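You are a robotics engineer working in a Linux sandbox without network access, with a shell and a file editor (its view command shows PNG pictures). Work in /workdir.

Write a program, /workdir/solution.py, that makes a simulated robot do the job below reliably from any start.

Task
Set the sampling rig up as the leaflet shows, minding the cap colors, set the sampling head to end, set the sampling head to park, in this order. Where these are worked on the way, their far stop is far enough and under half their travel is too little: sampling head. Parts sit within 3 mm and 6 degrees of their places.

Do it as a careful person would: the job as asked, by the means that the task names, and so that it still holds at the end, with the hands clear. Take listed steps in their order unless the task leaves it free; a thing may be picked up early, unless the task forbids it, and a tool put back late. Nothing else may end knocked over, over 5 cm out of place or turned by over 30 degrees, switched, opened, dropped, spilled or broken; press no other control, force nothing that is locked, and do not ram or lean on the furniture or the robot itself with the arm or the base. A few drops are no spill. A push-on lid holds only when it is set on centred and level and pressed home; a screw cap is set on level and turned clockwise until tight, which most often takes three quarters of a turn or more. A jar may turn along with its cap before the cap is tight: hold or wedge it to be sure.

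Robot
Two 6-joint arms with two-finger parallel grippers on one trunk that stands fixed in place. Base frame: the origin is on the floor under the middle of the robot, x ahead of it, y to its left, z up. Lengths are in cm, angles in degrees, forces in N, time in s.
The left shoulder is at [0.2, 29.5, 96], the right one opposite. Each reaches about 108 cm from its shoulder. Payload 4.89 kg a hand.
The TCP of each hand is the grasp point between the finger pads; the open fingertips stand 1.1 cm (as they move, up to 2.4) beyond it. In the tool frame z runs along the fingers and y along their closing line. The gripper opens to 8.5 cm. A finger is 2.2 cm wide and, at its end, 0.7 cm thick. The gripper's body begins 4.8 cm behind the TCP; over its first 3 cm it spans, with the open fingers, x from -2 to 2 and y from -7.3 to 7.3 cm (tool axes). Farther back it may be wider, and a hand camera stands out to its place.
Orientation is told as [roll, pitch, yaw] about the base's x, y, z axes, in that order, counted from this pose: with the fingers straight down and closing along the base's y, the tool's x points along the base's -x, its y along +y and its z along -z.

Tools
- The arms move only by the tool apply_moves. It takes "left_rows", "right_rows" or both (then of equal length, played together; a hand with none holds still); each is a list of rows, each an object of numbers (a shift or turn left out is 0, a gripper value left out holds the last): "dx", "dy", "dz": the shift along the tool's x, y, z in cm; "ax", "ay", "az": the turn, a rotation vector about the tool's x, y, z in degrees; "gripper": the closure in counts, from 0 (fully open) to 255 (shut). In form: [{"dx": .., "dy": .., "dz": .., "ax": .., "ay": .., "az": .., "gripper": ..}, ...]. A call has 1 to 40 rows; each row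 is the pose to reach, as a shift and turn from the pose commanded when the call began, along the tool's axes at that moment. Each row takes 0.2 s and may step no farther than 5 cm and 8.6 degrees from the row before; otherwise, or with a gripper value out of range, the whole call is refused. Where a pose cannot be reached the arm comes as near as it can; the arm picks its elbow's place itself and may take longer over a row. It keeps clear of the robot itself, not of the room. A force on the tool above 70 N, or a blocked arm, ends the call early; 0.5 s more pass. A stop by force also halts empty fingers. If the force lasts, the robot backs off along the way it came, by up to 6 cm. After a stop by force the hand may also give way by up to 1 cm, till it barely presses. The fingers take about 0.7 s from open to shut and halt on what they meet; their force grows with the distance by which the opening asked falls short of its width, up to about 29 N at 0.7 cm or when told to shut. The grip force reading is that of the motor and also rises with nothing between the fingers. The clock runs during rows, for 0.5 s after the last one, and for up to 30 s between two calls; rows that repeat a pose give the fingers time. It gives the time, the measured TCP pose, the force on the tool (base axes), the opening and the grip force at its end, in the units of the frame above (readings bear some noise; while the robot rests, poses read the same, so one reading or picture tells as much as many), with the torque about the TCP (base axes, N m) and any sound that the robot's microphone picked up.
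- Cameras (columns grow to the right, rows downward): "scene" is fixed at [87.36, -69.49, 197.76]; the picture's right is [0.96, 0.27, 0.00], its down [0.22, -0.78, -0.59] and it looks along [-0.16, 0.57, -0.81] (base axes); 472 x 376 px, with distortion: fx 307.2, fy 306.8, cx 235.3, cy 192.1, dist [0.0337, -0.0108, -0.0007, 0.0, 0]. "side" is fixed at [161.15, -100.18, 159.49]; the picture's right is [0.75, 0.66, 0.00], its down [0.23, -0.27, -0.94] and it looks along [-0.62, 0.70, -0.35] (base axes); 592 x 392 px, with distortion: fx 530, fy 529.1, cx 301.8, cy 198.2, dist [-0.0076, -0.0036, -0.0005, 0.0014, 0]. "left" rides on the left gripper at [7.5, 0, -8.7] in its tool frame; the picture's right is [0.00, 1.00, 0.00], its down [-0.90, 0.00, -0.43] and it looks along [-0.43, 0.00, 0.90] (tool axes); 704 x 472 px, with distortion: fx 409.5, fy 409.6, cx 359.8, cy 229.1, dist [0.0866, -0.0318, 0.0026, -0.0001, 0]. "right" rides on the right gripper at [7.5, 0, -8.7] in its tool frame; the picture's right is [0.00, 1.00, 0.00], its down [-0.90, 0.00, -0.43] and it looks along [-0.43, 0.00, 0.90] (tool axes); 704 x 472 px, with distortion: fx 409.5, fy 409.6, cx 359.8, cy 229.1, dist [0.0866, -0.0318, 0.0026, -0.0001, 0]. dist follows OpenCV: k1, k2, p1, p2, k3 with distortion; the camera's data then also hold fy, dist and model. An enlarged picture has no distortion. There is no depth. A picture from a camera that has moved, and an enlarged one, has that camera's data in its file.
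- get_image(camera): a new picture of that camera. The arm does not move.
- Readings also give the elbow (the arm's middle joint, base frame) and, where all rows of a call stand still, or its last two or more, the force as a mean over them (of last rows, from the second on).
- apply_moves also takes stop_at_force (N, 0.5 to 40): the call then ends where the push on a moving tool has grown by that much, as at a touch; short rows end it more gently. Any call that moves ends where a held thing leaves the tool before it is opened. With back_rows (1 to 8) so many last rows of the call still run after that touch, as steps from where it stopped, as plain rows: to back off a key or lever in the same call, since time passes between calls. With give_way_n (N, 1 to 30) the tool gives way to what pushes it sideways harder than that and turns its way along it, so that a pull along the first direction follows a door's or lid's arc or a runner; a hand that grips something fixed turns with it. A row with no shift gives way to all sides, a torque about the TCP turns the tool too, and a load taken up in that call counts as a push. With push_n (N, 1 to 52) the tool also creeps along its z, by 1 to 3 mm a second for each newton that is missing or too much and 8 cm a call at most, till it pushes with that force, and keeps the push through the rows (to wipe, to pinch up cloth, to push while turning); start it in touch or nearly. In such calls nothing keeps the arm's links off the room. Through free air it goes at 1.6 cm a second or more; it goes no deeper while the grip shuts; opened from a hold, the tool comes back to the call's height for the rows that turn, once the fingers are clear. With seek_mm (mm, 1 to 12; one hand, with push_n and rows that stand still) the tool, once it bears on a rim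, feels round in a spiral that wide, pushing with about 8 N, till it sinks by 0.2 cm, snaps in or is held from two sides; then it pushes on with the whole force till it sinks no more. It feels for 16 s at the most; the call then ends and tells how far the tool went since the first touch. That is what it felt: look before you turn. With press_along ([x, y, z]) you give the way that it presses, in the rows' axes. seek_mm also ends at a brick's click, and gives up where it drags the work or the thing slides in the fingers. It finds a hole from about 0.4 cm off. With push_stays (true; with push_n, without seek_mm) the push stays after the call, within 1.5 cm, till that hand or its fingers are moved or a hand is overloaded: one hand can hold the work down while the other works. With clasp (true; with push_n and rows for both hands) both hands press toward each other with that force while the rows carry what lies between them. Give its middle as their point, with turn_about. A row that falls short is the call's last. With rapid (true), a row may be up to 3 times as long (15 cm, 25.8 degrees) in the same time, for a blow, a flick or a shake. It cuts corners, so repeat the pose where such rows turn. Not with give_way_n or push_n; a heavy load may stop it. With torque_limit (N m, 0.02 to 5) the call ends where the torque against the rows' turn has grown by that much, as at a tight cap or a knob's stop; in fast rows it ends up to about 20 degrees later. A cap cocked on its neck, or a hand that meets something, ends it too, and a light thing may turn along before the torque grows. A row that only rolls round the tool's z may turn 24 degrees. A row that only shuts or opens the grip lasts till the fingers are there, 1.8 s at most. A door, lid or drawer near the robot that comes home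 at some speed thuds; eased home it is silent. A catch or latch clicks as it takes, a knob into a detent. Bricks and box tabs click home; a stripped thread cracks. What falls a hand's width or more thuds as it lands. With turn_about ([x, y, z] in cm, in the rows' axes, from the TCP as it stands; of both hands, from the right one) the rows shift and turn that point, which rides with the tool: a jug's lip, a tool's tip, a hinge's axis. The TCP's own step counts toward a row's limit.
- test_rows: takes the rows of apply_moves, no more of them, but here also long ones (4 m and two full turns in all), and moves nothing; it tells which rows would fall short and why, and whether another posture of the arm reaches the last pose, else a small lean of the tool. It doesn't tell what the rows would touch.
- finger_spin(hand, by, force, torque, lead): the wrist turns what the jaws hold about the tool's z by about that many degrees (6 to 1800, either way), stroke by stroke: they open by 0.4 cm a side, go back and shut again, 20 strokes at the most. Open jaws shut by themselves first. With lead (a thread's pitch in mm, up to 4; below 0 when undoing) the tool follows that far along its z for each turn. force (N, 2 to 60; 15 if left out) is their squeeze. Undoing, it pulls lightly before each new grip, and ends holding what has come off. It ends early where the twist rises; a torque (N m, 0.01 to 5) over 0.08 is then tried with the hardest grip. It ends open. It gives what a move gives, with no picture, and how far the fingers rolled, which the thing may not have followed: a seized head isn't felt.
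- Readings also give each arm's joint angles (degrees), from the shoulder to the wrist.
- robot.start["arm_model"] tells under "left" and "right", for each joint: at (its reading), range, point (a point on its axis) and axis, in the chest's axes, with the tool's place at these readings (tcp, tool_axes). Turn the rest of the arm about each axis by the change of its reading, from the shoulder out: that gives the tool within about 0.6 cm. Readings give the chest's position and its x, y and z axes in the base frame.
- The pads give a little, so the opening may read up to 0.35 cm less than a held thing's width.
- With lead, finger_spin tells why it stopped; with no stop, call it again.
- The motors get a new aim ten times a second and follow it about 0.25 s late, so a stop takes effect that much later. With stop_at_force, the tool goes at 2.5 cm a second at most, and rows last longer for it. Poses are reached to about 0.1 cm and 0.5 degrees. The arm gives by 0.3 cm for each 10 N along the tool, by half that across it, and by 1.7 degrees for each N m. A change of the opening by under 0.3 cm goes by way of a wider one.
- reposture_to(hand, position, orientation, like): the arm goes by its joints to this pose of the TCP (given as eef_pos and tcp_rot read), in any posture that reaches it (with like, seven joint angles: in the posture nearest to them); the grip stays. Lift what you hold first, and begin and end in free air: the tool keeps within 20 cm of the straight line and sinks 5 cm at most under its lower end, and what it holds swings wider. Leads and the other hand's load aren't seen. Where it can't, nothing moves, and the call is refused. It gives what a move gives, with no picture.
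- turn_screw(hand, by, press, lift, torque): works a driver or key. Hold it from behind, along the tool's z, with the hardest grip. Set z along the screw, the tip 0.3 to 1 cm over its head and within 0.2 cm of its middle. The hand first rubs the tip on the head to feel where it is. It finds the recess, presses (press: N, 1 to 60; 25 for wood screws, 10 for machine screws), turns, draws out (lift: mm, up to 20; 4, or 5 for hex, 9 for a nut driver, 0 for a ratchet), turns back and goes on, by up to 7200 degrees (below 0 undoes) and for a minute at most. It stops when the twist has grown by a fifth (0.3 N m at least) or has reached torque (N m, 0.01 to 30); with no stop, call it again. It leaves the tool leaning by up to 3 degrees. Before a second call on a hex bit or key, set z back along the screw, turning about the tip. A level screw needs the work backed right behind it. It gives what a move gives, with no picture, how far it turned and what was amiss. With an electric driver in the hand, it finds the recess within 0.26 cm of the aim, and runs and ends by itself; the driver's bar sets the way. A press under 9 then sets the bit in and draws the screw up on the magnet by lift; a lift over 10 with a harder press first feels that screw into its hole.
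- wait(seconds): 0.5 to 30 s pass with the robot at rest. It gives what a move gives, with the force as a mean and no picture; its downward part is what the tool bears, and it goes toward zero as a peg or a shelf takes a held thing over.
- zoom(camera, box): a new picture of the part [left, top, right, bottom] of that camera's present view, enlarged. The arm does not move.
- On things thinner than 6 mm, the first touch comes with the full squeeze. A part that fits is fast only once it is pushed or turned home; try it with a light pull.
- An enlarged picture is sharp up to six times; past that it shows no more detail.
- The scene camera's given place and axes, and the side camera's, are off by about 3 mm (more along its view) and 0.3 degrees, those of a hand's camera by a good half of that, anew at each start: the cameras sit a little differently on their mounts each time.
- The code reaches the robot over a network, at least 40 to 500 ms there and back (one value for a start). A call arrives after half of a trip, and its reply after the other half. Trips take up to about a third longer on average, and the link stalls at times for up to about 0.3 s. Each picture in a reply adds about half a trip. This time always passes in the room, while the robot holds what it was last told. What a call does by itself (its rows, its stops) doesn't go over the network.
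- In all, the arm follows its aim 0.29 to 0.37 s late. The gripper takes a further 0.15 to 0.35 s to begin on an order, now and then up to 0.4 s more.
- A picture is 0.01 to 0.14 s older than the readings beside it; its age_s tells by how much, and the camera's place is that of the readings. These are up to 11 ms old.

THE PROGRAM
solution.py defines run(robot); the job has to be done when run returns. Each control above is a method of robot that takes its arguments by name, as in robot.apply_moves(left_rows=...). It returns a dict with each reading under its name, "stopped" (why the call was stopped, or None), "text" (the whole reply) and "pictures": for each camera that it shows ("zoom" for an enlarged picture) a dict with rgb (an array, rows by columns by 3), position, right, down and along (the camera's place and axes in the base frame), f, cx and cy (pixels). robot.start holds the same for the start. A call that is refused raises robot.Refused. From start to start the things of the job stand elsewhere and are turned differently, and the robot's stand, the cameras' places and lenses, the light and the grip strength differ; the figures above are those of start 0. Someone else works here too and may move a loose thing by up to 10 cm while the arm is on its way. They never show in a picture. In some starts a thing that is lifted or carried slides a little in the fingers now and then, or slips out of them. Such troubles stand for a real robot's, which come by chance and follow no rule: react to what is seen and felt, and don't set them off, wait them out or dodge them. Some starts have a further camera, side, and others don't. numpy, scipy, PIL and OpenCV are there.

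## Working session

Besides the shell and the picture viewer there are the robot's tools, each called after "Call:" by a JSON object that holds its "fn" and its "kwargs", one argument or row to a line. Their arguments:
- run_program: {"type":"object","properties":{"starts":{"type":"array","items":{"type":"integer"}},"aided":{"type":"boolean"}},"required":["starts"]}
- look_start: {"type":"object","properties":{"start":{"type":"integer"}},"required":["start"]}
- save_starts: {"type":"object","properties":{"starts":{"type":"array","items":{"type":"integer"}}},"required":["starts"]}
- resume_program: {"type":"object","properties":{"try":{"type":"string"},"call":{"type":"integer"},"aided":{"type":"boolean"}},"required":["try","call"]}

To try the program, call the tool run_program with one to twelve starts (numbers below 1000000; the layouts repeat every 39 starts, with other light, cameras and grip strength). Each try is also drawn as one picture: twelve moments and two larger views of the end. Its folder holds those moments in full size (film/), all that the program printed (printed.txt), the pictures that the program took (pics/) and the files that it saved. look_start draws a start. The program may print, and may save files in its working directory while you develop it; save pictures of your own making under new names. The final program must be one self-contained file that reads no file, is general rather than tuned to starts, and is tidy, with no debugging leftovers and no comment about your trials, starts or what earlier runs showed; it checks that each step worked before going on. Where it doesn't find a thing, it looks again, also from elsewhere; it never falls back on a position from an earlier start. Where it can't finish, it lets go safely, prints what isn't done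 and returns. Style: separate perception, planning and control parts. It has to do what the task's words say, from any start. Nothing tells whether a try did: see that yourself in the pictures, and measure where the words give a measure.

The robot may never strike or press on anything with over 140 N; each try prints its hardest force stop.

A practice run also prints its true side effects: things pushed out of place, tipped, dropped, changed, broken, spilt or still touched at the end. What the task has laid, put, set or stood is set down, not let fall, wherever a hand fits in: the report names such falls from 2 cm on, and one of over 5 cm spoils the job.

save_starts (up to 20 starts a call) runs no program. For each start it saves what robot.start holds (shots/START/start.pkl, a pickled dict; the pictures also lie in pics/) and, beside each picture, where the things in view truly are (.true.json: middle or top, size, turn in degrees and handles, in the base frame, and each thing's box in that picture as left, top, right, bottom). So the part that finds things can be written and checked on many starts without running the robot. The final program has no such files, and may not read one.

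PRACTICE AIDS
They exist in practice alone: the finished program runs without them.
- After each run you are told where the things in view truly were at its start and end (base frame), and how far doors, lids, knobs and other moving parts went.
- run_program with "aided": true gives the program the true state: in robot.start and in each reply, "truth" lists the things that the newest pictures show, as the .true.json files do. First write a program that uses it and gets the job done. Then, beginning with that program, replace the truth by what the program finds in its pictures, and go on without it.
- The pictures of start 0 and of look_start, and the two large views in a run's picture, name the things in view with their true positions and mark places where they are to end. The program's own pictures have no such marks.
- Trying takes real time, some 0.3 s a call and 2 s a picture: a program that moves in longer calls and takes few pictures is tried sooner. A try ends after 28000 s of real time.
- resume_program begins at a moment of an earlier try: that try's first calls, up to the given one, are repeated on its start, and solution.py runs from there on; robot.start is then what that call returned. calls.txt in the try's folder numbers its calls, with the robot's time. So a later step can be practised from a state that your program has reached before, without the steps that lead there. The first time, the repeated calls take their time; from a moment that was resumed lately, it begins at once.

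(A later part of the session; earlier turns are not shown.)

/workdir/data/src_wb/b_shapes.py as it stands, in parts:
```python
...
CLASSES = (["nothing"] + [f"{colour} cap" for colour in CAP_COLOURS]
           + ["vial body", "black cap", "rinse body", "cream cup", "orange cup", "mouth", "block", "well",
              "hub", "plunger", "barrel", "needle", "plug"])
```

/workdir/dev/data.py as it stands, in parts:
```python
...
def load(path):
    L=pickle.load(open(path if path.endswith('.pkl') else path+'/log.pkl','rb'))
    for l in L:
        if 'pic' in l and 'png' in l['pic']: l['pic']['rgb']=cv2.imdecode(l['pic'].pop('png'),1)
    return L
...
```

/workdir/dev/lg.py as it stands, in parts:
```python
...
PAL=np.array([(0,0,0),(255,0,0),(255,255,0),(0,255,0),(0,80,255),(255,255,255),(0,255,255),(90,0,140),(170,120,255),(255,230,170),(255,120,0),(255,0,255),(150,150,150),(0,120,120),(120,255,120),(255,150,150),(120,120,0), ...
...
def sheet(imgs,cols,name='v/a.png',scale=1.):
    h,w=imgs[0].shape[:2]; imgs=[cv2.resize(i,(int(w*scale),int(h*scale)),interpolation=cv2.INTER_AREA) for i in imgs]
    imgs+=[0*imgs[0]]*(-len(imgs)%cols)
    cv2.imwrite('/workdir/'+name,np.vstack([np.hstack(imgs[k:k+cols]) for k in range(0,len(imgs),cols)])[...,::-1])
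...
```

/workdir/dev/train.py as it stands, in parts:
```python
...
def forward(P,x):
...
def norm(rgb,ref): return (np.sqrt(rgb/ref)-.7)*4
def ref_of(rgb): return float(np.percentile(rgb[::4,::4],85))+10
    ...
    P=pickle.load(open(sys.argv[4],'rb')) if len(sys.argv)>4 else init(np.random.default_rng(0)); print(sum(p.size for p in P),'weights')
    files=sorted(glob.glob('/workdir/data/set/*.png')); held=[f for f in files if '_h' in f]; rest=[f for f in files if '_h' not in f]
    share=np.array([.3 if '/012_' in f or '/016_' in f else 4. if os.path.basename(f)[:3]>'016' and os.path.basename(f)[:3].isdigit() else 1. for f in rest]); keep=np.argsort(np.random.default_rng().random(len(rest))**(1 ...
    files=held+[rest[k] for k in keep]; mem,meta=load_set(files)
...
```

```bash
cd /workdir; ls data/set | grep -c '^030'; ls runs | tail -30; du -sh runs/030* data/set data runs 2>/dev/null; ls runs/030_start1184 runs/030_start1184/pics 2>/dev/null | head -20; df -h /workdir | tail -1; uptime; ls -la data/*.pkl data/*.py | tail -20; cat dev/label2.py; cat dev/order.py dev/shuffle.py dev/spy.py
```

```text
0
028_start5002
028_start5006
028_start5017
028_start5024
028_start5031
028_start5044
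028_start5047
028_start5051
029_start1562
029_start1564
029_start1569
029_start1570
029_start1573
029_start1574
029_start1577
029_start1578
029_start1579
029_start1580
029_start1581
029_start1582
030_start1184
030_start5006
030_start5017
030_start5026
030_start5031
030_start5032
030_start5044
030_start5047
030_start5051
030_start5053
124M	runs/030_start1184
134M	runs/030_start5006
149M	runs/030_start5017
149M	runs/030_start5026
146M	runs/030_start5031
139M	runs/030_start5032
139M	runs/030_start5044
155M	runs/030_start5047
161M	runs/030_start5051
156M	runs/030_start5053
4.3G	data/set
37M	data
1.8G	runs
runs/030_start1184:
calls.txt
film
film.png
log.pkl
notes.txt
pics
printed.txt
solution.py

runs/030_start1184/pics:
000_left.json
000_left.png
000_right.json
000_right.png
000_scene.json
000_scene.png
000_side.json
000_side.png
005_left.json
/dev/vda        252G   14G   68G  18% /
 12:58:10 up 48 min,  0 users,  load average: 1.43, 1.56, 1.53
-rw-r--r-- 1 agent agent 12737912 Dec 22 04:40 data/h1.pkl
-rw-r--r-- 1 agent agent 13976828 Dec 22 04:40 data/h2.pkl
-rw-r--r-- 1 agent agent  7493287 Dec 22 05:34 data/h3.pkl
-rw-r--r-- 1 agent agent   337963 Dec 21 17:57 data/net0.pkl
-rw-r--r-- 1 agent agent   337963 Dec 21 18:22 data/net1.pkl
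-rw-r--r-- 1 agent agent   337963 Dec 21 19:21 data/net2.pkl
-rw-r--r-- 1 agent agent   337963 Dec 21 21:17 data/net3.pkl
-rw-r--r-- 1 agent agent   337963 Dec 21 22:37 data/net4.pkl
-rw-r--r-- 1 agent agent   337963 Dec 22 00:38 data/net5.pkl
-rw-r--r-- 1 agent agent   337963 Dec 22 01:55 data/net6.pkl
-rw-r--r-- 1 agent agent   337963 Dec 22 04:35 data/net7.pkl
-rw-r--r-- 1 agent agent   337963 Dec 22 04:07 data/net7a.pkl
-rw-r--r-- 1 agent agent   202351 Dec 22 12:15 data/solution_wb.py
-rw-r--r-- 1 agent agent    72937 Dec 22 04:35 data/z_weights6.py
"""Labels the pictures of spy logs."""
from lg import *
import label as LB
from label import render,scene_solids,items_of,IGN
R0={int(f.split('start')[1].split('.')[0])%39:f[:-6] for f in glob.glob('/workdir/data/*.parts')}
def kind_of(n):
    if 'five-well' in n: return 'block'
    if 'screening' in n: return n.split('-')[0]+' vial'
    for w,k in (('rinse','rinse vial'),('cream','cream cup'),('orange w','orange cup'),('sampling syr','syringe')):
        if w in n: return k
def tiltof(T): return angle_between(T[:3,2],UP)
def mid(k,T): return apply(T,KINDS[k].middle)
def true_state(e,static,d,stage,later=(),history=None):
    """poses of the parts (calibrated frame), unknown spheres, travel"""
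    parts,unk,travel=[],[],None
    w=[(k,T) for k,T,_ in e['world'][3]]
    for t in e['truth']:
        if t['name']=='sampling head': travel=t['now']
        k=kind_of(t['name'])
        if not k: continue
        c=np.array(t['centre'])+d; T=None
        if e['load'] and e['load'][0]==k:
            N=e['tool']@e['load'][1]
            if np.linalg.norm(mid(k,N)-c)<3:
                if np.linalg.norm(mid(k,N)-c)<.2 and abs(tiltof(N)-t['tilt'])<1.6: parts.append((k,shifted(N,.4*(c-mid(k,N))),True))
                else: unk.append((c,np.linalg.norm(t['size'])/2+.2))
                continue
        near=lambda L,tol:[T for kk,T in L if kk==k and np.linalg.norm(mid(k,T)-c)<tol and abs(tiltof(T)-t['tilt'])<2.5]
        if near(static,.2) and (k!='block' or abs(wrap(2*(azimuth_of(near(static,.2)[0][:3,1])-t['yaw'])))<4): T=near(static,.2)[0]
        elif t['tilt']<=1:
            yaw=t['yaw']-90
            if k=='block' and abs(wrap(2*(yaw-azimuth_of(stage[:3,0]))))<2.2: yaw=azimuth_of(stage[:3,0])
            T=pose(c-KINDS[k].middle,turn(yaw*UP)); own=near(w+list(later),.13)
            if own and k!='block': T=shifted(T,.5*(mid(k,own[0])-c))
        elif k!='block' and t['tilt']>=179: T=pose(c+KINDS[k].middle,turn([180,0,0]))
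        elif k not in('block','syringe') and abs(t['tilt']-90)<=1 and history is not None:
            axis=heading(t['yaw']+90); own=[T for kk,T in w+list(later) if kk==k and np.linalg.norm(mid(k,T)-c)<1.2 and abs(T[:3,2]@axis)>.9]
            old=[h for h in history if h[0]==k and np.linalg.norm(h[1]-c)<.5 and abs(h[2]@axis)>.98]
            sign=np.sign(old[0][2]@axis) if old else np.sign(own[0][:3,2]@axis) if own else 0
            if sign:
                if not old: history.append((k,c,sign*axis,e['n']))
                T=frame_along(c-KINDS[k].height/2*sign*axis,sign*axis); own=near(w+list(later),.13)
                if own: T=shifted(T,.5*(mid(k,own[0])-c))
        elif k!='block' and near(w+list(later),.2): T=near(w+list(later),.2)[0]
        if T is None: unk.append((c,np.linalg.norm(t['size'])/2+.2))
        else: parts.append((k,T,False))
    return parts,unk,travel
def frames(run):
    L=rd(run); i=int(run.split('start')[1])%39; E=[e for e in L.values() if 'pic' in e and e['world'] and e['truth'] and e['tag'] not in('calibrate','read_leaflet')]
    if not E: return
    cal=pickle.load(open(R0[i]+'.cal','rb')); e0=cal['stage'][:3,3]-cal['true_stage'][:3,3]
    stage=E[-1]['world'][0]; d=stage[:3,3]-cal['true_stage'][:3,3]
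    static=[(k,shifted(T,d-e0)) for k,T in pickle.load(open(R0[i]+'.parts','rb'))]; board=shifted(cal['true_board'],d)
    history=[]
    for j,e in enumerate(E):
        later=[(k,T) for f in E[j+1:j+4] for k,T,_ in f['world'][3]]
        parts,unk,travel=true_state(e,static,d,stage,later,history)
        yield e,parts,unk,stage,board,(e['world'][2] if travel is None else travel),d
def labelled(e,parts,unk,stage,board,travel):
    v=view_of(e)
    items=items_of([p[:2] for p in parts])+[(box('plug',(13.3,14.5),(-13.7,-10.9),(0,.65)).carried(board),CLASSES.index('plug'))]+[(s,0) for s in scene_solids(stage,board,travel)]
    return v,render(v,items,unk)
if __name__=='__main__':
    ims=[]; seen_states={}
    for run in sys.argv[1:]:
        for f in glob.glob(f'/workdir/data/set/{run}_*'): os.remove(f)
        count=0; eyes=[]
        for e,parts,unk,stage,board,travel,d in frames(run):
            state=tuple(np.round([mid(k,T) for k,T,_ in sorted(parts,key=lambda p:p[0])]).ravel()); eye=e['tool']
            if any(s==state and np.linalg.norm(T-eye)<2 for s,T in eyes): continue
            eyes.append((state,eye))
            v,lab=labelled(e,parts,unk,stage,board,travel)
            if ((lab>0)&(lab<IGN)).sum()<1500 and e['n']%3: continue
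            held=[v.scale_at(mid(k,T)) for k,T,h in parts if h]
            seen=[v.scale_at(mid(k,T)) for k,T,h in parts if v.inside(v.project(mid(k,T))) and (mid(k,T)-v.eye)@v.T[:3,2]>5]
            LB.save(f"{run}_{'h' if held else 'n'}{e['n']}",v,lab,held[0] if held else np.median(seen) if seen else v.f/30); count+=1
        print(run,count,flush=True)
ORDER = ["white vial", "white vial", "vial", "white vial", "rinse vial", "white vial", "cream cup", "white vial", "vial", "white vial"]
LOOKS, THEN_JOB, LIMIT = 9, False, 3000
from k_job import *  # build: drop
ORDER = globals().get("ORDER", ["orange cup", "cream cup", "block", "white vial", "orange cup", "cream cup", "rinse vial", "block",
         "orange cup!", "cream cup!", "vial", "block", "vial"])
LOOKS, THEN_JOB = globals().get("LOOKS", 7), globals().get("THEN_JOB", False)
_prepare, _openness = Job.prepare, openness


def shuffle(job):
    global openness
    _prepare(job)
    if not THEN_JOB:
        openness = lambda *a: 0.0
    rng = np.random.default_rng(int(abs(job.world.stage[0, 3]) * 1e5))
    cell, scout, world = job.cell, job.scout, job.world
    for name in ORDER:
        flip, name = name.endswith("!"), name.strip("!")
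        name = f"{rng.choice(CAP_COLOURS)} vial" if name == "vial" else name
        try:
            scout.find_missing()
            options = [p for p in world.parts if p.kind.name == name]
            if not options:
                continue
            part = options[rng.integers(len(options))]
            if not scout.study(part):
                continue
            planner, move = cell.planner, None
            picks = planner.docks(part.kind, part.T, lift_for(part), [part])
            for _ in range(10):
                yaw = rng.uniform(0, 360)
                R = turn(yaw * UP) if name == "block" else turn([180, 0, 0]) if flip else frame_along(0 * UP, heading(yaw))[:3, :3]
                poses, room = world.free_places(part, R)
                for k in rng.permutation(len(poses))[:2]:
                    m = planner.join(part, Seat(poses[k]), picks, planner.docks(part.kind, poses[k], 4.0, [part]))
                    if m and m.cost < 9 and not move:
                        move = m
                if move:
                    break
            if move:
                job.handler.carry_out(move)
                if not scout.study(part):
                    continue
            views, part.faint = [], True
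            for _ in range(LOOKS):
                axis = UP if rng.random() < 0.5 or name == "block" else unit(part.T[:3, 2] * rng.choice([1, 1, -1]) + 0.5 * UP)
                tilt = rng.uniform(10, 62) if axis is UP else rng.uniform(0, 40)
                if scout.face(part.middle + circle(1, 0.5, count=4), rng.uniform(17, 40), tilt, views[-3:], without=[part], axis=axis):
                    views.append(scout.picture(part.middle))
        except Trouble as trouble:
            print(f"Trying again: {trouble}.")
            job.handler.empty_hand()
    if not THEN_JOB:
        raise Trouble("shuffled")
    print("Shuffled")
    world.parts, scout.likely, scout.lost_at, world.misses = [Part(UNSURVEYED, world.board)], [], [], []
    cell.park()
    scout.find_missing()


Job.prepare = shuffle
from k_job import *  # build: drop
import os, pickle, time, traceback
LIMIT, began = globals().get('LIMIT', 3300), time.time()
_run = run
np.set_printoptions(precision=2, suppress=True, linewidth=200)


def run(robot):
    log, notes, state = [], [], dict(job=None, t=0, n=0)

    def say(*a):
        notes.append(f"[{state['n']} {state['t']:.0f}s] " + " ".join(str(x) for x in a))
        open("notes.txt", "a").write(notes[-1] + "\n")

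    class Spy:
        Refused, start = robot.Refused, robot.start

        def __getattr__(self, name):
            def call(**kw):
                if time.time() - began > LIMIT or os.path.exists("/workdir/STOP"):
                    raise RuntimeError("out of practice time")
                r = getattr(robot, name)(**kw)
                state["n"] += 1
                state["t"] = r.get("t", state["t"])
                state["truth"] = r.get("truth", [])
                job = state["job"]
                cell = job.cell
                if name in ("zoom", "get_image"):
                    pic = dict(list(r["pictures"].values())[0])
                    rgb = pic.pop("rgb")
                    pic["png"] = cv2.imencode(".png", rgb, [cv2.IMWRITE_PNG_COMPRESSION, 1])[1]
                    w, arm = cell.world, cell.arms[kw["camera"]]
                    import sys
                    f, names = sys._getframe(), []
                    while f:
                        names.append(f.f_code.co_name)
                        f = f.f_back
                    tag = next((n for n in names[2:] if n not in ("picture",)), "")
                    log.append(dict(n=state["n"], tag=tag, side=arm.side, pic=pic, truth=r.get("truth", []), gap=arm.gap, tool=arm.T, mount=arm.mount_error, cast=arm.cast,
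                                    world=w and (w.stage, w.board, w.travel, [(p.kind.name, p.T, p.seat) for p in w.parts]),
                                    load=cell.load and (cell.load[0].kind.name, cell.load[1])))
                else:
                    side = "left" if "left_rows" in kw else "right" if "right_rows" in kw else cell.arm.side
                    log.append(dict(n=state["n"], tag=name, side=side, opts={k: v for k, v in kw.items() if "rows" not in k}, rows=len(kw.get(side + "_rows", [])),
                                    reply={k: v for k, v in r.items() if k not in ("pictures",) and not k.startswith(OTHER[side])}))
                    if r["stopped"] and not kw.get("stop_at_force") and not kw.get("seek_mm"):
                        say("STOPPED", r["stopped"])
                return r
            return call

    def true_of(part, T=None):
        words = {"rinse vial": "rinse", "cream cup": "cream", "orange cup": "orange", "block": "five-well", "syringe": "syringe"}
        word = words.get(part.kind.name, part.kind.name.split()[0] + "-capped scr")
        T = part.T if T is None else T
        middle = apply(T, part.kind.middle)
        c = [t for t in state.get("truth", []) if word in t["name"]]
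        if not c:
            return ""
        t = min(c, key=lambda t: np.linalg.norm(middle - t["centre"]))
        return f"err {middle - t['centre']} tilt {angle_between(T[:3, 2], UP):.1f}/{t['tilt']}"

    Spy.say, Spy.true_of = staticmethod(say), staticmethod(true_of)

    def wrap_(cls, name, after):
        f = getattr(cls, name)

        def g(self, *a, **k):
            try:
                r = f(self, *a, **k)
            except Trouble as e:
                if not isinstance(e, NoWay) or name != "go":
                    say(name, "raised", e)
                raise
            text = after(self, r, *a)
            if text is not None:
                say(name, text)
            return r
        setattr(cls, name, g)

    def tl(T):
        return round(angle_between(T[:3, 2], -UP))
    init = Job.__init__

    def init2(self, r):
        init(self, r)
        state["job"] = self
    Job.__init__ = init2
    wrap_(Scout, "calibrate", lambda s, r, *a: f"{s.world.stage[:3, 3]} {azimuth_of(s.world.stage[:3, 0]):.2f} {s.cell.usable}")
    wrap_(Scout, "find_head", lambda s, r: f"{s.world.travel:.2f}")
    wrap_(Scout, "search", lambda s, r, v, *a: f"{len(v)} views, missing {s.missing()}")
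    wrap_(Scout, "lose", lambda s, r, p: f"{p.kind.name} {p.middle} {true_of(p)}")
    wrap_(Scout, "study", lambda s, r, p: None if r else f"{p.kind.name} {r} {true_of(p)}")
    wrap_(Scout, "confirm", lambda s, r, p: f"{p.kind.name} {r} {true_of(p)}")
    wrap_(Scout, "look_in_hand", lambda s, r: f"gap {s.cell.arm.gap} {true_of(s.cell.load[0], s.cell.arm.T @ s.cell.load[1])}")
    wrap_(Scout, "inspect", lambda s, r, ps: "; ".join(f"{p.kind.name} {p.seat} {true_of(p)}" for p in ps))
    wrap_(Planner, "next_move", lambda s, m, p, *a: f"{p.kind.name} " + (f"[{m.part.kind.name}] {m.side} tilts {tl(m.pick)}/{tl(m.place)} to {m.seat.name} cost {m.cost:.1f} open {m.opening:.1f}" if m else "none"))
    wrap_(Planner, "slide", lambda s, m, *a: f"{m and (m[0], tl(m[1]), m[2:])}")
    wrap_(Handler, "close_in", lambda s, r, T, *a: f"gap {s.cell.arm.gap} off {s.cell.arm.T[:3, 3] - T[:3, 3]} F {s.cell.arm.force}")
    wrap_(Handler, "lower", lambda s, r, seat, T: f"{r} off {s.cell.arm.T[:3, 3] - T[:3, 3]} F {s.cell.arm.force}")
    wrap_(Handler, "release", lambda s, r, seat: f"{seat.name}")
    wrap_(Arm, "press_down", lambda s, r, *a: f"{s.T[:3, 3]} F {s.force}")
    for name in ("put_down", "hover", "pick_up", "slide_to", "empty_hand", "draw_head"):
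        wrap_(Handler, name, lambda *a: None)
    import builtins
    globals()["print"] = lambda *a: (say("PRINT", *a), builtins.print(*a) if str(a[0])[:4] in ("Done", "Stop", "Whil") or str(a[0])[0].isdigit() else None)
    try:
        _run(Spy())
    except Exception:
        builtins.print("".join(traceback.format_exc().splitlines(True)[-1 if "practice time" in traceback.format_exc() else -8:]))
        notes.append(traceback.format_exc())
    pickle.dump(log, open("log.pkl", "wb"))
    open("notes.txt", "w").write("\n".join(notes) + "\n")
    print(state["n"], "calls", sum("pic" in e for e in log), "pictures", round(time.process_time()), "s cpu", round(time.time() - began), "s real")
```

```bash
cd /workdir; ls -la runs/030_*/log.pkl; ps aux --sort=-%cpu | head -5; cat dev/lg.py | head -60
```

```text
-rw-r--r-- 1 agent agent 62998190 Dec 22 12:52 runs/030_start1184/log.pkl
-rw-r--r-- 1 agent agent 68407143 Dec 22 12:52 runs/030_start5006/log.pkl
-rw-r--r-- 1 agent agent 76387604 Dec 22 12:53 runs/030_start5017/log.pkl
-rw-r--r-- 1 agent agent 76164812 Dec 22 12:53 runs/030_start5026/log.pkl
-rw-r--r-- 1 agent agent 74840476 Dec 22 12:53 runs/030_start5031/log.pkl
-rw-r--r-- 1 agent agent 71120098 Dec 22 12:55 runs/030_start5032/log.pkl
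-rw-r--r-- 1 agent agent 71027438 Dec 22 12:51 runs/030_start5044/log.pkl
-rw-r--r-- 1 agent agent 79900354 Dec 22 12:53 runs/030_start5047/log.pkl
-rw-r--r-- 1 agent agent 83073032 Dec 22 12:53 runs/030_start5051/log.pkl
-rw-r--r-- 1 agent agent 80056800 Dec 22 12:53 runs/030_start5053/log.pkl
USER       PID %CPU %MEM    VSZ   RSS TTY      STAT START   TIME COMMAND
root         1  1.4  0.3  65572 13208 ?        S<Ll 12:09   0:43 /process_api --firecracker-init --addr 0.0.0.0:2024 --max-ws-buffer-size 32768 --block-local-connections --log-vsock-port 5002 --control-vsock-port 5001 --listen-vsock-port 2024 --tcp-readiness-only --auth-required
root       447  0.7  0.0      0     0 ?        I    12:09   0:22 [kdamond.0]
root      3445  0.0  0.0      0     0 ?        I    12:39   0:00 [kworker/1:0-cgroup_pidlist_destroy]
import sys,os,glob,pickle; sys.path[:0]=['/workdir/src','/workdir/dev']
os.environ['OPENBLAS_NUM_THREADS']='1'
from g_moves import *
np.set_printoptions(precision=2,suppress=True,linewidth=200)
def rd(run):
    d=glob.glob(f'/workdir/runs/{run}*')[0] if not os.path.isdir(str(run)) else run
    return {e['n']:e for e in pickle.load(open(d+'/log.pkl','rb'))}
def view_of(e):
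    p=dict(e['pic']); p['rgb']=cv2.imdecode(p['png'],1); v=View(p,e['side'],e['gap'],e.get('cast',1.)); v.T=nudged(v.reported,e['mount']); return v
def world_at(e):
    s,b,t,P=e['world']; return World(s,b,t,[Part(KINDS[k],T,seat) for k,T,seat in P if k in KINDS])
PAL=np.array([(0,0,0),(255,0,0),(255,255,0),(0,255,0),(0,80,255),(255,255,255),(0,255,255),(90,0,140),(170,120,255),(255,230,170),(255,120,0),(255,0,255),(150,150,150),(0,120,120),(120,255,120),(255,150,150),(120,120,0),(255,255,120),(120,60,0)],np.uint8)
def draw(v,solids,img=None,col=(0,255,0)):
    img=v.rgb.copy() if img is None else img
    for s in solids:
        c=s.corners()
        if ((c-v.eye)@v.T[:3,2]).min()<1: continue
        h=cv2.convexHull(np.round(v.project(c)*8).astype(np.int32)); cv2.polylines(img,[h],True,col,1,cv2.LINE_AA,3)
    return img
def lab(v,focus):
    label(v,focus); return cv2.resize(PAL[v.labels.argmax(0)],tuple(v.size),interpolation=cv2.INTER_NEAREST)
def sheet(imgs,cols,name='v/a.png',scale=1.):
    h,w=imgs[0].shape[:2]; imgs=[cv2.resize(i,(int(w*scale),int(h*scale)),interpolation=cv2.INTER_AREA) for i in imgs]
    imgs+=[0*imgs[0]]*(-len(imgs)%cols)
    cv2.imwrite('/workdir/'+name,np.vstack([np.hstack(imgs[k:k+cols]) for k in range(0,len(imgs),cols)])[...,::-1])
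def tag(img,t):
    img=np.ascontiguousarray(img); cv2.putText(img,str(t),(5,24),0,0.8,(255,255,0),2); return img
if __name__=='__main__':
    L=rd(sys.argv[1]); mode=sys.argv[2]; ns=[]
    for a in sys.argv[3:]:
        ns+=list(range(int(a.split('-')[0]),int(a.split('-')[-1])+1))
    ns=[n for n in ns if n in L]
    if mode=='m':
        for n in ns:
            e=L[n]; s=e['side']
            if 'reply' in e:
                r=e['reply']; print(n,e['tag'],s[0],e['rows'],e['opts'],r['t'],r[s+'_eef_pos'],r[s+'_tcp_rot'],'F',r[s+'_wrist_force'],r[s+'_wrist_torque'],'g',r[s+'_finger_gap'],r[s+'_grasp_force'],(r['stopped'] or '')[:60],{k:v for k,v in r.items() if 'mean' in k} or '')
            else: print(n,'pic',e['tag'])
    elif mode=='t':
        for n in ns: print(n,L[n].get('reply',{}).get('text'))
    else:
        out=[]
        for n in ns:
            e=L[n]
            if 'pic' not in e: continue
            v=view_of(e); w=world_at(e)
            if e['load']:
                p=Part(KINDS[e['load'][0]],e['tool']@e['load'][1]); w.parts=[p]
            out.append(tag(draw(v,w.loose()) if 'o' in mode else v.rgb.copy(),n))
            if 'l' in mode:
                d=v.T[:3,2]; focus=v.eye+d*(v.eye[2]-93)/max(-d[2],.3) if not e['load'] else p.middle
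                out.append(lab(v,focus))
        sheet(out,2 if len(out)<=4 else 4 if 'l' in mode else 3,scale=1 if len(out)<=4 else .55 if 'l' in mode else .66)
```

```bash
cd /workdir/dev; time ( (python3 label2.py 030_start1184 030_start5006 030_start5017 030_start5026 030_start5031 & python3 label2.py 030_start5032 030_start5044 030_start5047 030_start5051 030_start5053; wait) 2>&1 | tail -12 ); ls ../data/set | grep -c '^030'; grep -n "def save" -A8 label.py
```

```text
030_start1184 113
030_start5032 135
030_start5006 134
030_start5044 147
030_start5017 144
030_start5047 151
030_start5026 147
030_start5051 160
030_start5031 145
030_start5053 152
0
34:def save(name,v,lab,scale):
35-    cv2.imwrite(f'data/set/{name}_{scale:.1f}.png',np.dstack([v.rgb,lab]),[cv2.IMWRITE_PNG_COMPRESSION,1])
36-if __name__=='__main__':
37-    os.makedirs('data/set',exist_ok=True); ims=[]
38-    for r in sys.argv[1:]:
39-        n=os.path.basename(r)
40-        for f in glob.glob(f'data/set/{n}_*'): os.remove(f)
41-        V,cal=views_of(r,('part','part zoom','survey','stage','head')); d=cal['stage'][:3,3]-cal['true_stage'][:3,3]
42-        P=true_parts(V); board=shifted(cal['true_board'],d)
real	1m30.119s
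user	2m23.060s
sys	0m20.913s
```

```bash
cd /workdir; time ( (python3 dev/label2.py 030_start1184 030_start5006 030_start5017 030_start5026 030_start5031 & python3 dev/label2.py 030_start5032 030_start5044 030_start5047 030_start5051 030_start5053; wait) 2>&1 | tail -12 ); ls data/set | grep -c '^030'
cat > dev/chk30.py <<'E'
from lg import *
import train as TR
fs=sorted(glob.glob('/workdir/data/set/030_*.png')); rng=np.random.default_rng(int(sys.argv[1])); P=pickle.load(open(sys.argv[2],'rb'))
out=[]; wc=CLASSES.index('white cap'); print(CLASSES)
for f in rng.permutation(fs):
    im=cv2.imread(f,cv2.IMREAD_UNCHANGED); L=im[...,3]; p=np.argwhere(L==wc)
    if len(p)<150 or '_h' in f: continue
    sc=float(f[:-4].split('_')[-1]); s=16/sc
    rgb=cv2.resize(im[...,:3],None,fx=s,fy=s,interpolation=cv2.INTER_AREA); L=cv2.resize(L,rgb.shape[1::-1],interpolation=cv2.INTER_NEAREST)
    c=(p.mean(0)*s).astype(int); ref=TR.ref_of(im[...,:3])
    rgb=cv2.copyMakeBorder(rgb,64,64,64,64,cv2.BORDER_REPLICATE)[c[0]:c[0]+128,c[1]:c[1]+128]; L=cv2.copyMakeBorder(L,64,64,64,64,cv2.BORDER_CONSTANT,value=255)[c[0]:c[0]+128,c[1]:c[1]+128]
    z,_=TR.forward(P,TR.norm(rgb.astype('f4'),ref)[None].astype('f4')); z=z.argmax(0).reshape(66,66)[1:-1,1:-1]
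    pal=np.vstack([PAL,np.full((256-len(PAL),3),60,'u1')])
    big=lambda a:cv2.resize(a,(192,192),interpolation=cv2.INTER_NEAREST)
    out.append(np.hstack([cv2.resize(rgb,(192,192)),big(pal[L]),big(pal[z])]))
    if len(out)==18: break
sheet(out,3)
E
python3 dev/chk30.py 0 data/net7.pkl
```

```text
030_start1184 113
030_start5032 135
030_start5006 134
030_start5044 147
030_start5017 144
030_start5047 151
030_start5026 147
030_start5051 160
030_start5031 145
030_start5053 152
1428
['nothing', 'red cap', 'yellow cap', 'green cap', 'blue cap', 'white cap', 'vial body', 'black cap', 'rinse body', 'cream cup', 'orange cup', 'mouth', 'block', 'well', 'hub', 'plunger', 'barrel', 'needle', 'plug']
real	1m52.378s
user	3m2.344s
sys	0m20.230s
```

View /workdir/v/a.png

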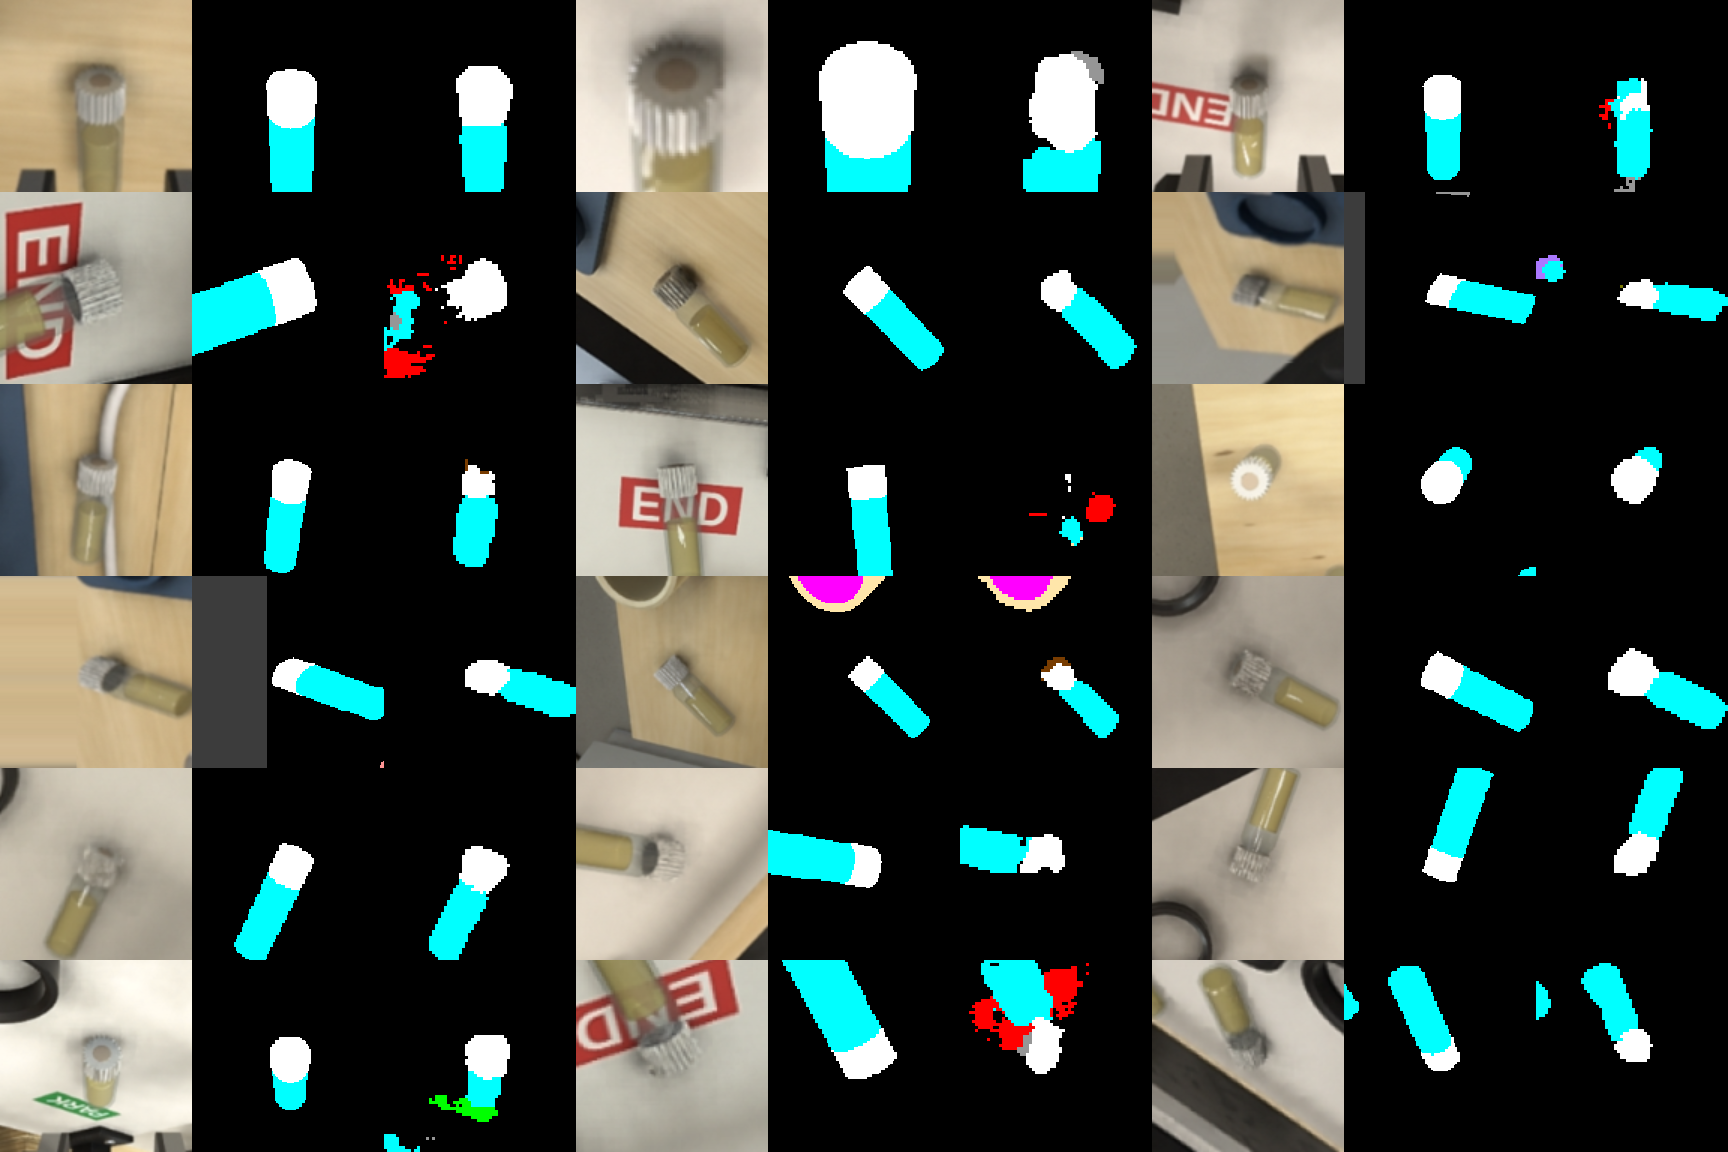

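```bash
cd /workdir; ls data/set | grep -c '_h'; python3 - <<'E'
s=open('dev/train.py').read()
s=s.replace("share=np.array([.3 if '/012_' in f or '/016_' in f else 4.","share=np.array([.3 if '/012_' in f or '/016_' in f else 10. if '/030_' in f else 4.")
s=s.replace("files=sorted(glob.glob('/workdir/data/set/*.png')); held=[f for f in files if '_h' in f];","files=sorted(glob.glob('/workdir/data/set/*.png')); files=[f for k,f in enumerate(files) if k%25]; held=list(np.random.default_rng().permutation([f for f in files if '_h' in f])[:330]);")
open('dev/train.py','w').write(s)
E
nohup sh -c 'python3 dev/train.py 7000 0.002 data/net8a.pkl data/net7.pkl; python3 dev/train.py 7000 0.0012 data/net8.pkl data/net8a.pkl' > data/train8.log 2>&1 &
sleep 2; cat runs/030_start1184/notes.txt | tail -12; cat runs/028_start5002/notes.txt | tail -32 | cut -c1-220
```

```text
572
[180 462s] close_in gap 2.76 off [ 0.02  0.1  -0.07] F [-0.03 -0.07  0.14]
[184 478s] look_in_hand gap 2.76 err [-0.1  -0.08  0.08] tilt 89.8/90
[186 483s] lower True off [-0.02  0.1   0.11] F [0. 0. 0.]
[189 487s] release None
[245 648s] confirm cream cup True err [-0.08 -0.08 -0.06] tilt 0.0/0
[248 655s] close_in gap 3.14 off [-0.06  0.14  0.08] F [ 0.2  -0.05 -0.09]
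[253 669s] look_in_hand gap 3.12 err [ 0.06  0.06 -0.01] tilt 90.2/90
[255 675s] lower True off [ 0.01 -0.05  0.02] F [ 0.2 -0.6  1.3]
[258 679s] release None
[367 992s] PRINT Stopped: shuffled. Not done: set the sampling rig up; set the head to END; set the head to PARK.
[367 992s] PRINT While standing down: the left arm found no free way.
[367 992s] PRINT 367 calls 143 pictures 80 s cpu 771 s real
[584 1917s] close_in gap 1.41 off [-0.06  0.03 -0.06] F [-0.06  0.02 -0.03]
[585 1920s] hover raised the right arm found no free way
[585 1920s] put_down raised the right arm found no free way
[585 1920s] PRINT Trying again: the right arm found no free way.
[586 1933s] hover raised the right arm found no free way
[586 1933s] put_down raised the right arm found no free way
[586 1933s] PRINT Setting down again: the right arm found no free way.
[587 1944s] hover raised the right arm found no free way
[587 1944s] put_down raised the right arm found no free way
[587 1944s] PRINT Setting down again: the right arm found no free way.
[588 1955s] hover raised the right arm found no free way
[588 1955s] put_down raised the right arm found no free way
[588 1955s] PRINT Setting down again: the right arm found no free way.
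[589 1968s] PRINT Setting down again: there is no free place for the white vial.
[590 1999s] PRINT Setting down again: there is no free place for the white vial.
[590 1999s] empty_hand raised the part in hand could not be set down
[590 1999s] PRINT Stopped: the part in hand could not be set down. Not done: set the sampling rig up; set the head to END; set the head to PARK.
[591 2030s] hover raised the right arm found no free way
[591 2030s] put_down raised the right arm found no free way
[591 2030s] PRINT Setting down again: the right arm found no free way.
[592 2043s] hover raised the right arm found no free way
[592 2043s] put_down raised the right arm found no free way
[592 2043s] PRINT Setting down again: the right arm found no free way.
[593 2055s] hover raised the right arm found no free way
[593 2055s] put_down raised the right arm found no free way
[593 2055s] PRINT Setting down again: the right arm found no free way.
[594 2070s] PRINT Setting down again: there is no free place for the white vial.
[595 2101s] PRINT Setting down again: there is no free place for the white vial.
[595 2101s] empty_hand raised the part in hand could not be set down
[595 2101s] PRINT While standing down: the part in hand could not be set down.
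[595 2101s] PRINT While standing down: the right arm found no free way.
[595 2101s] PRINT 595 calls 233 pictures 978 s cpu 3343 s real
```

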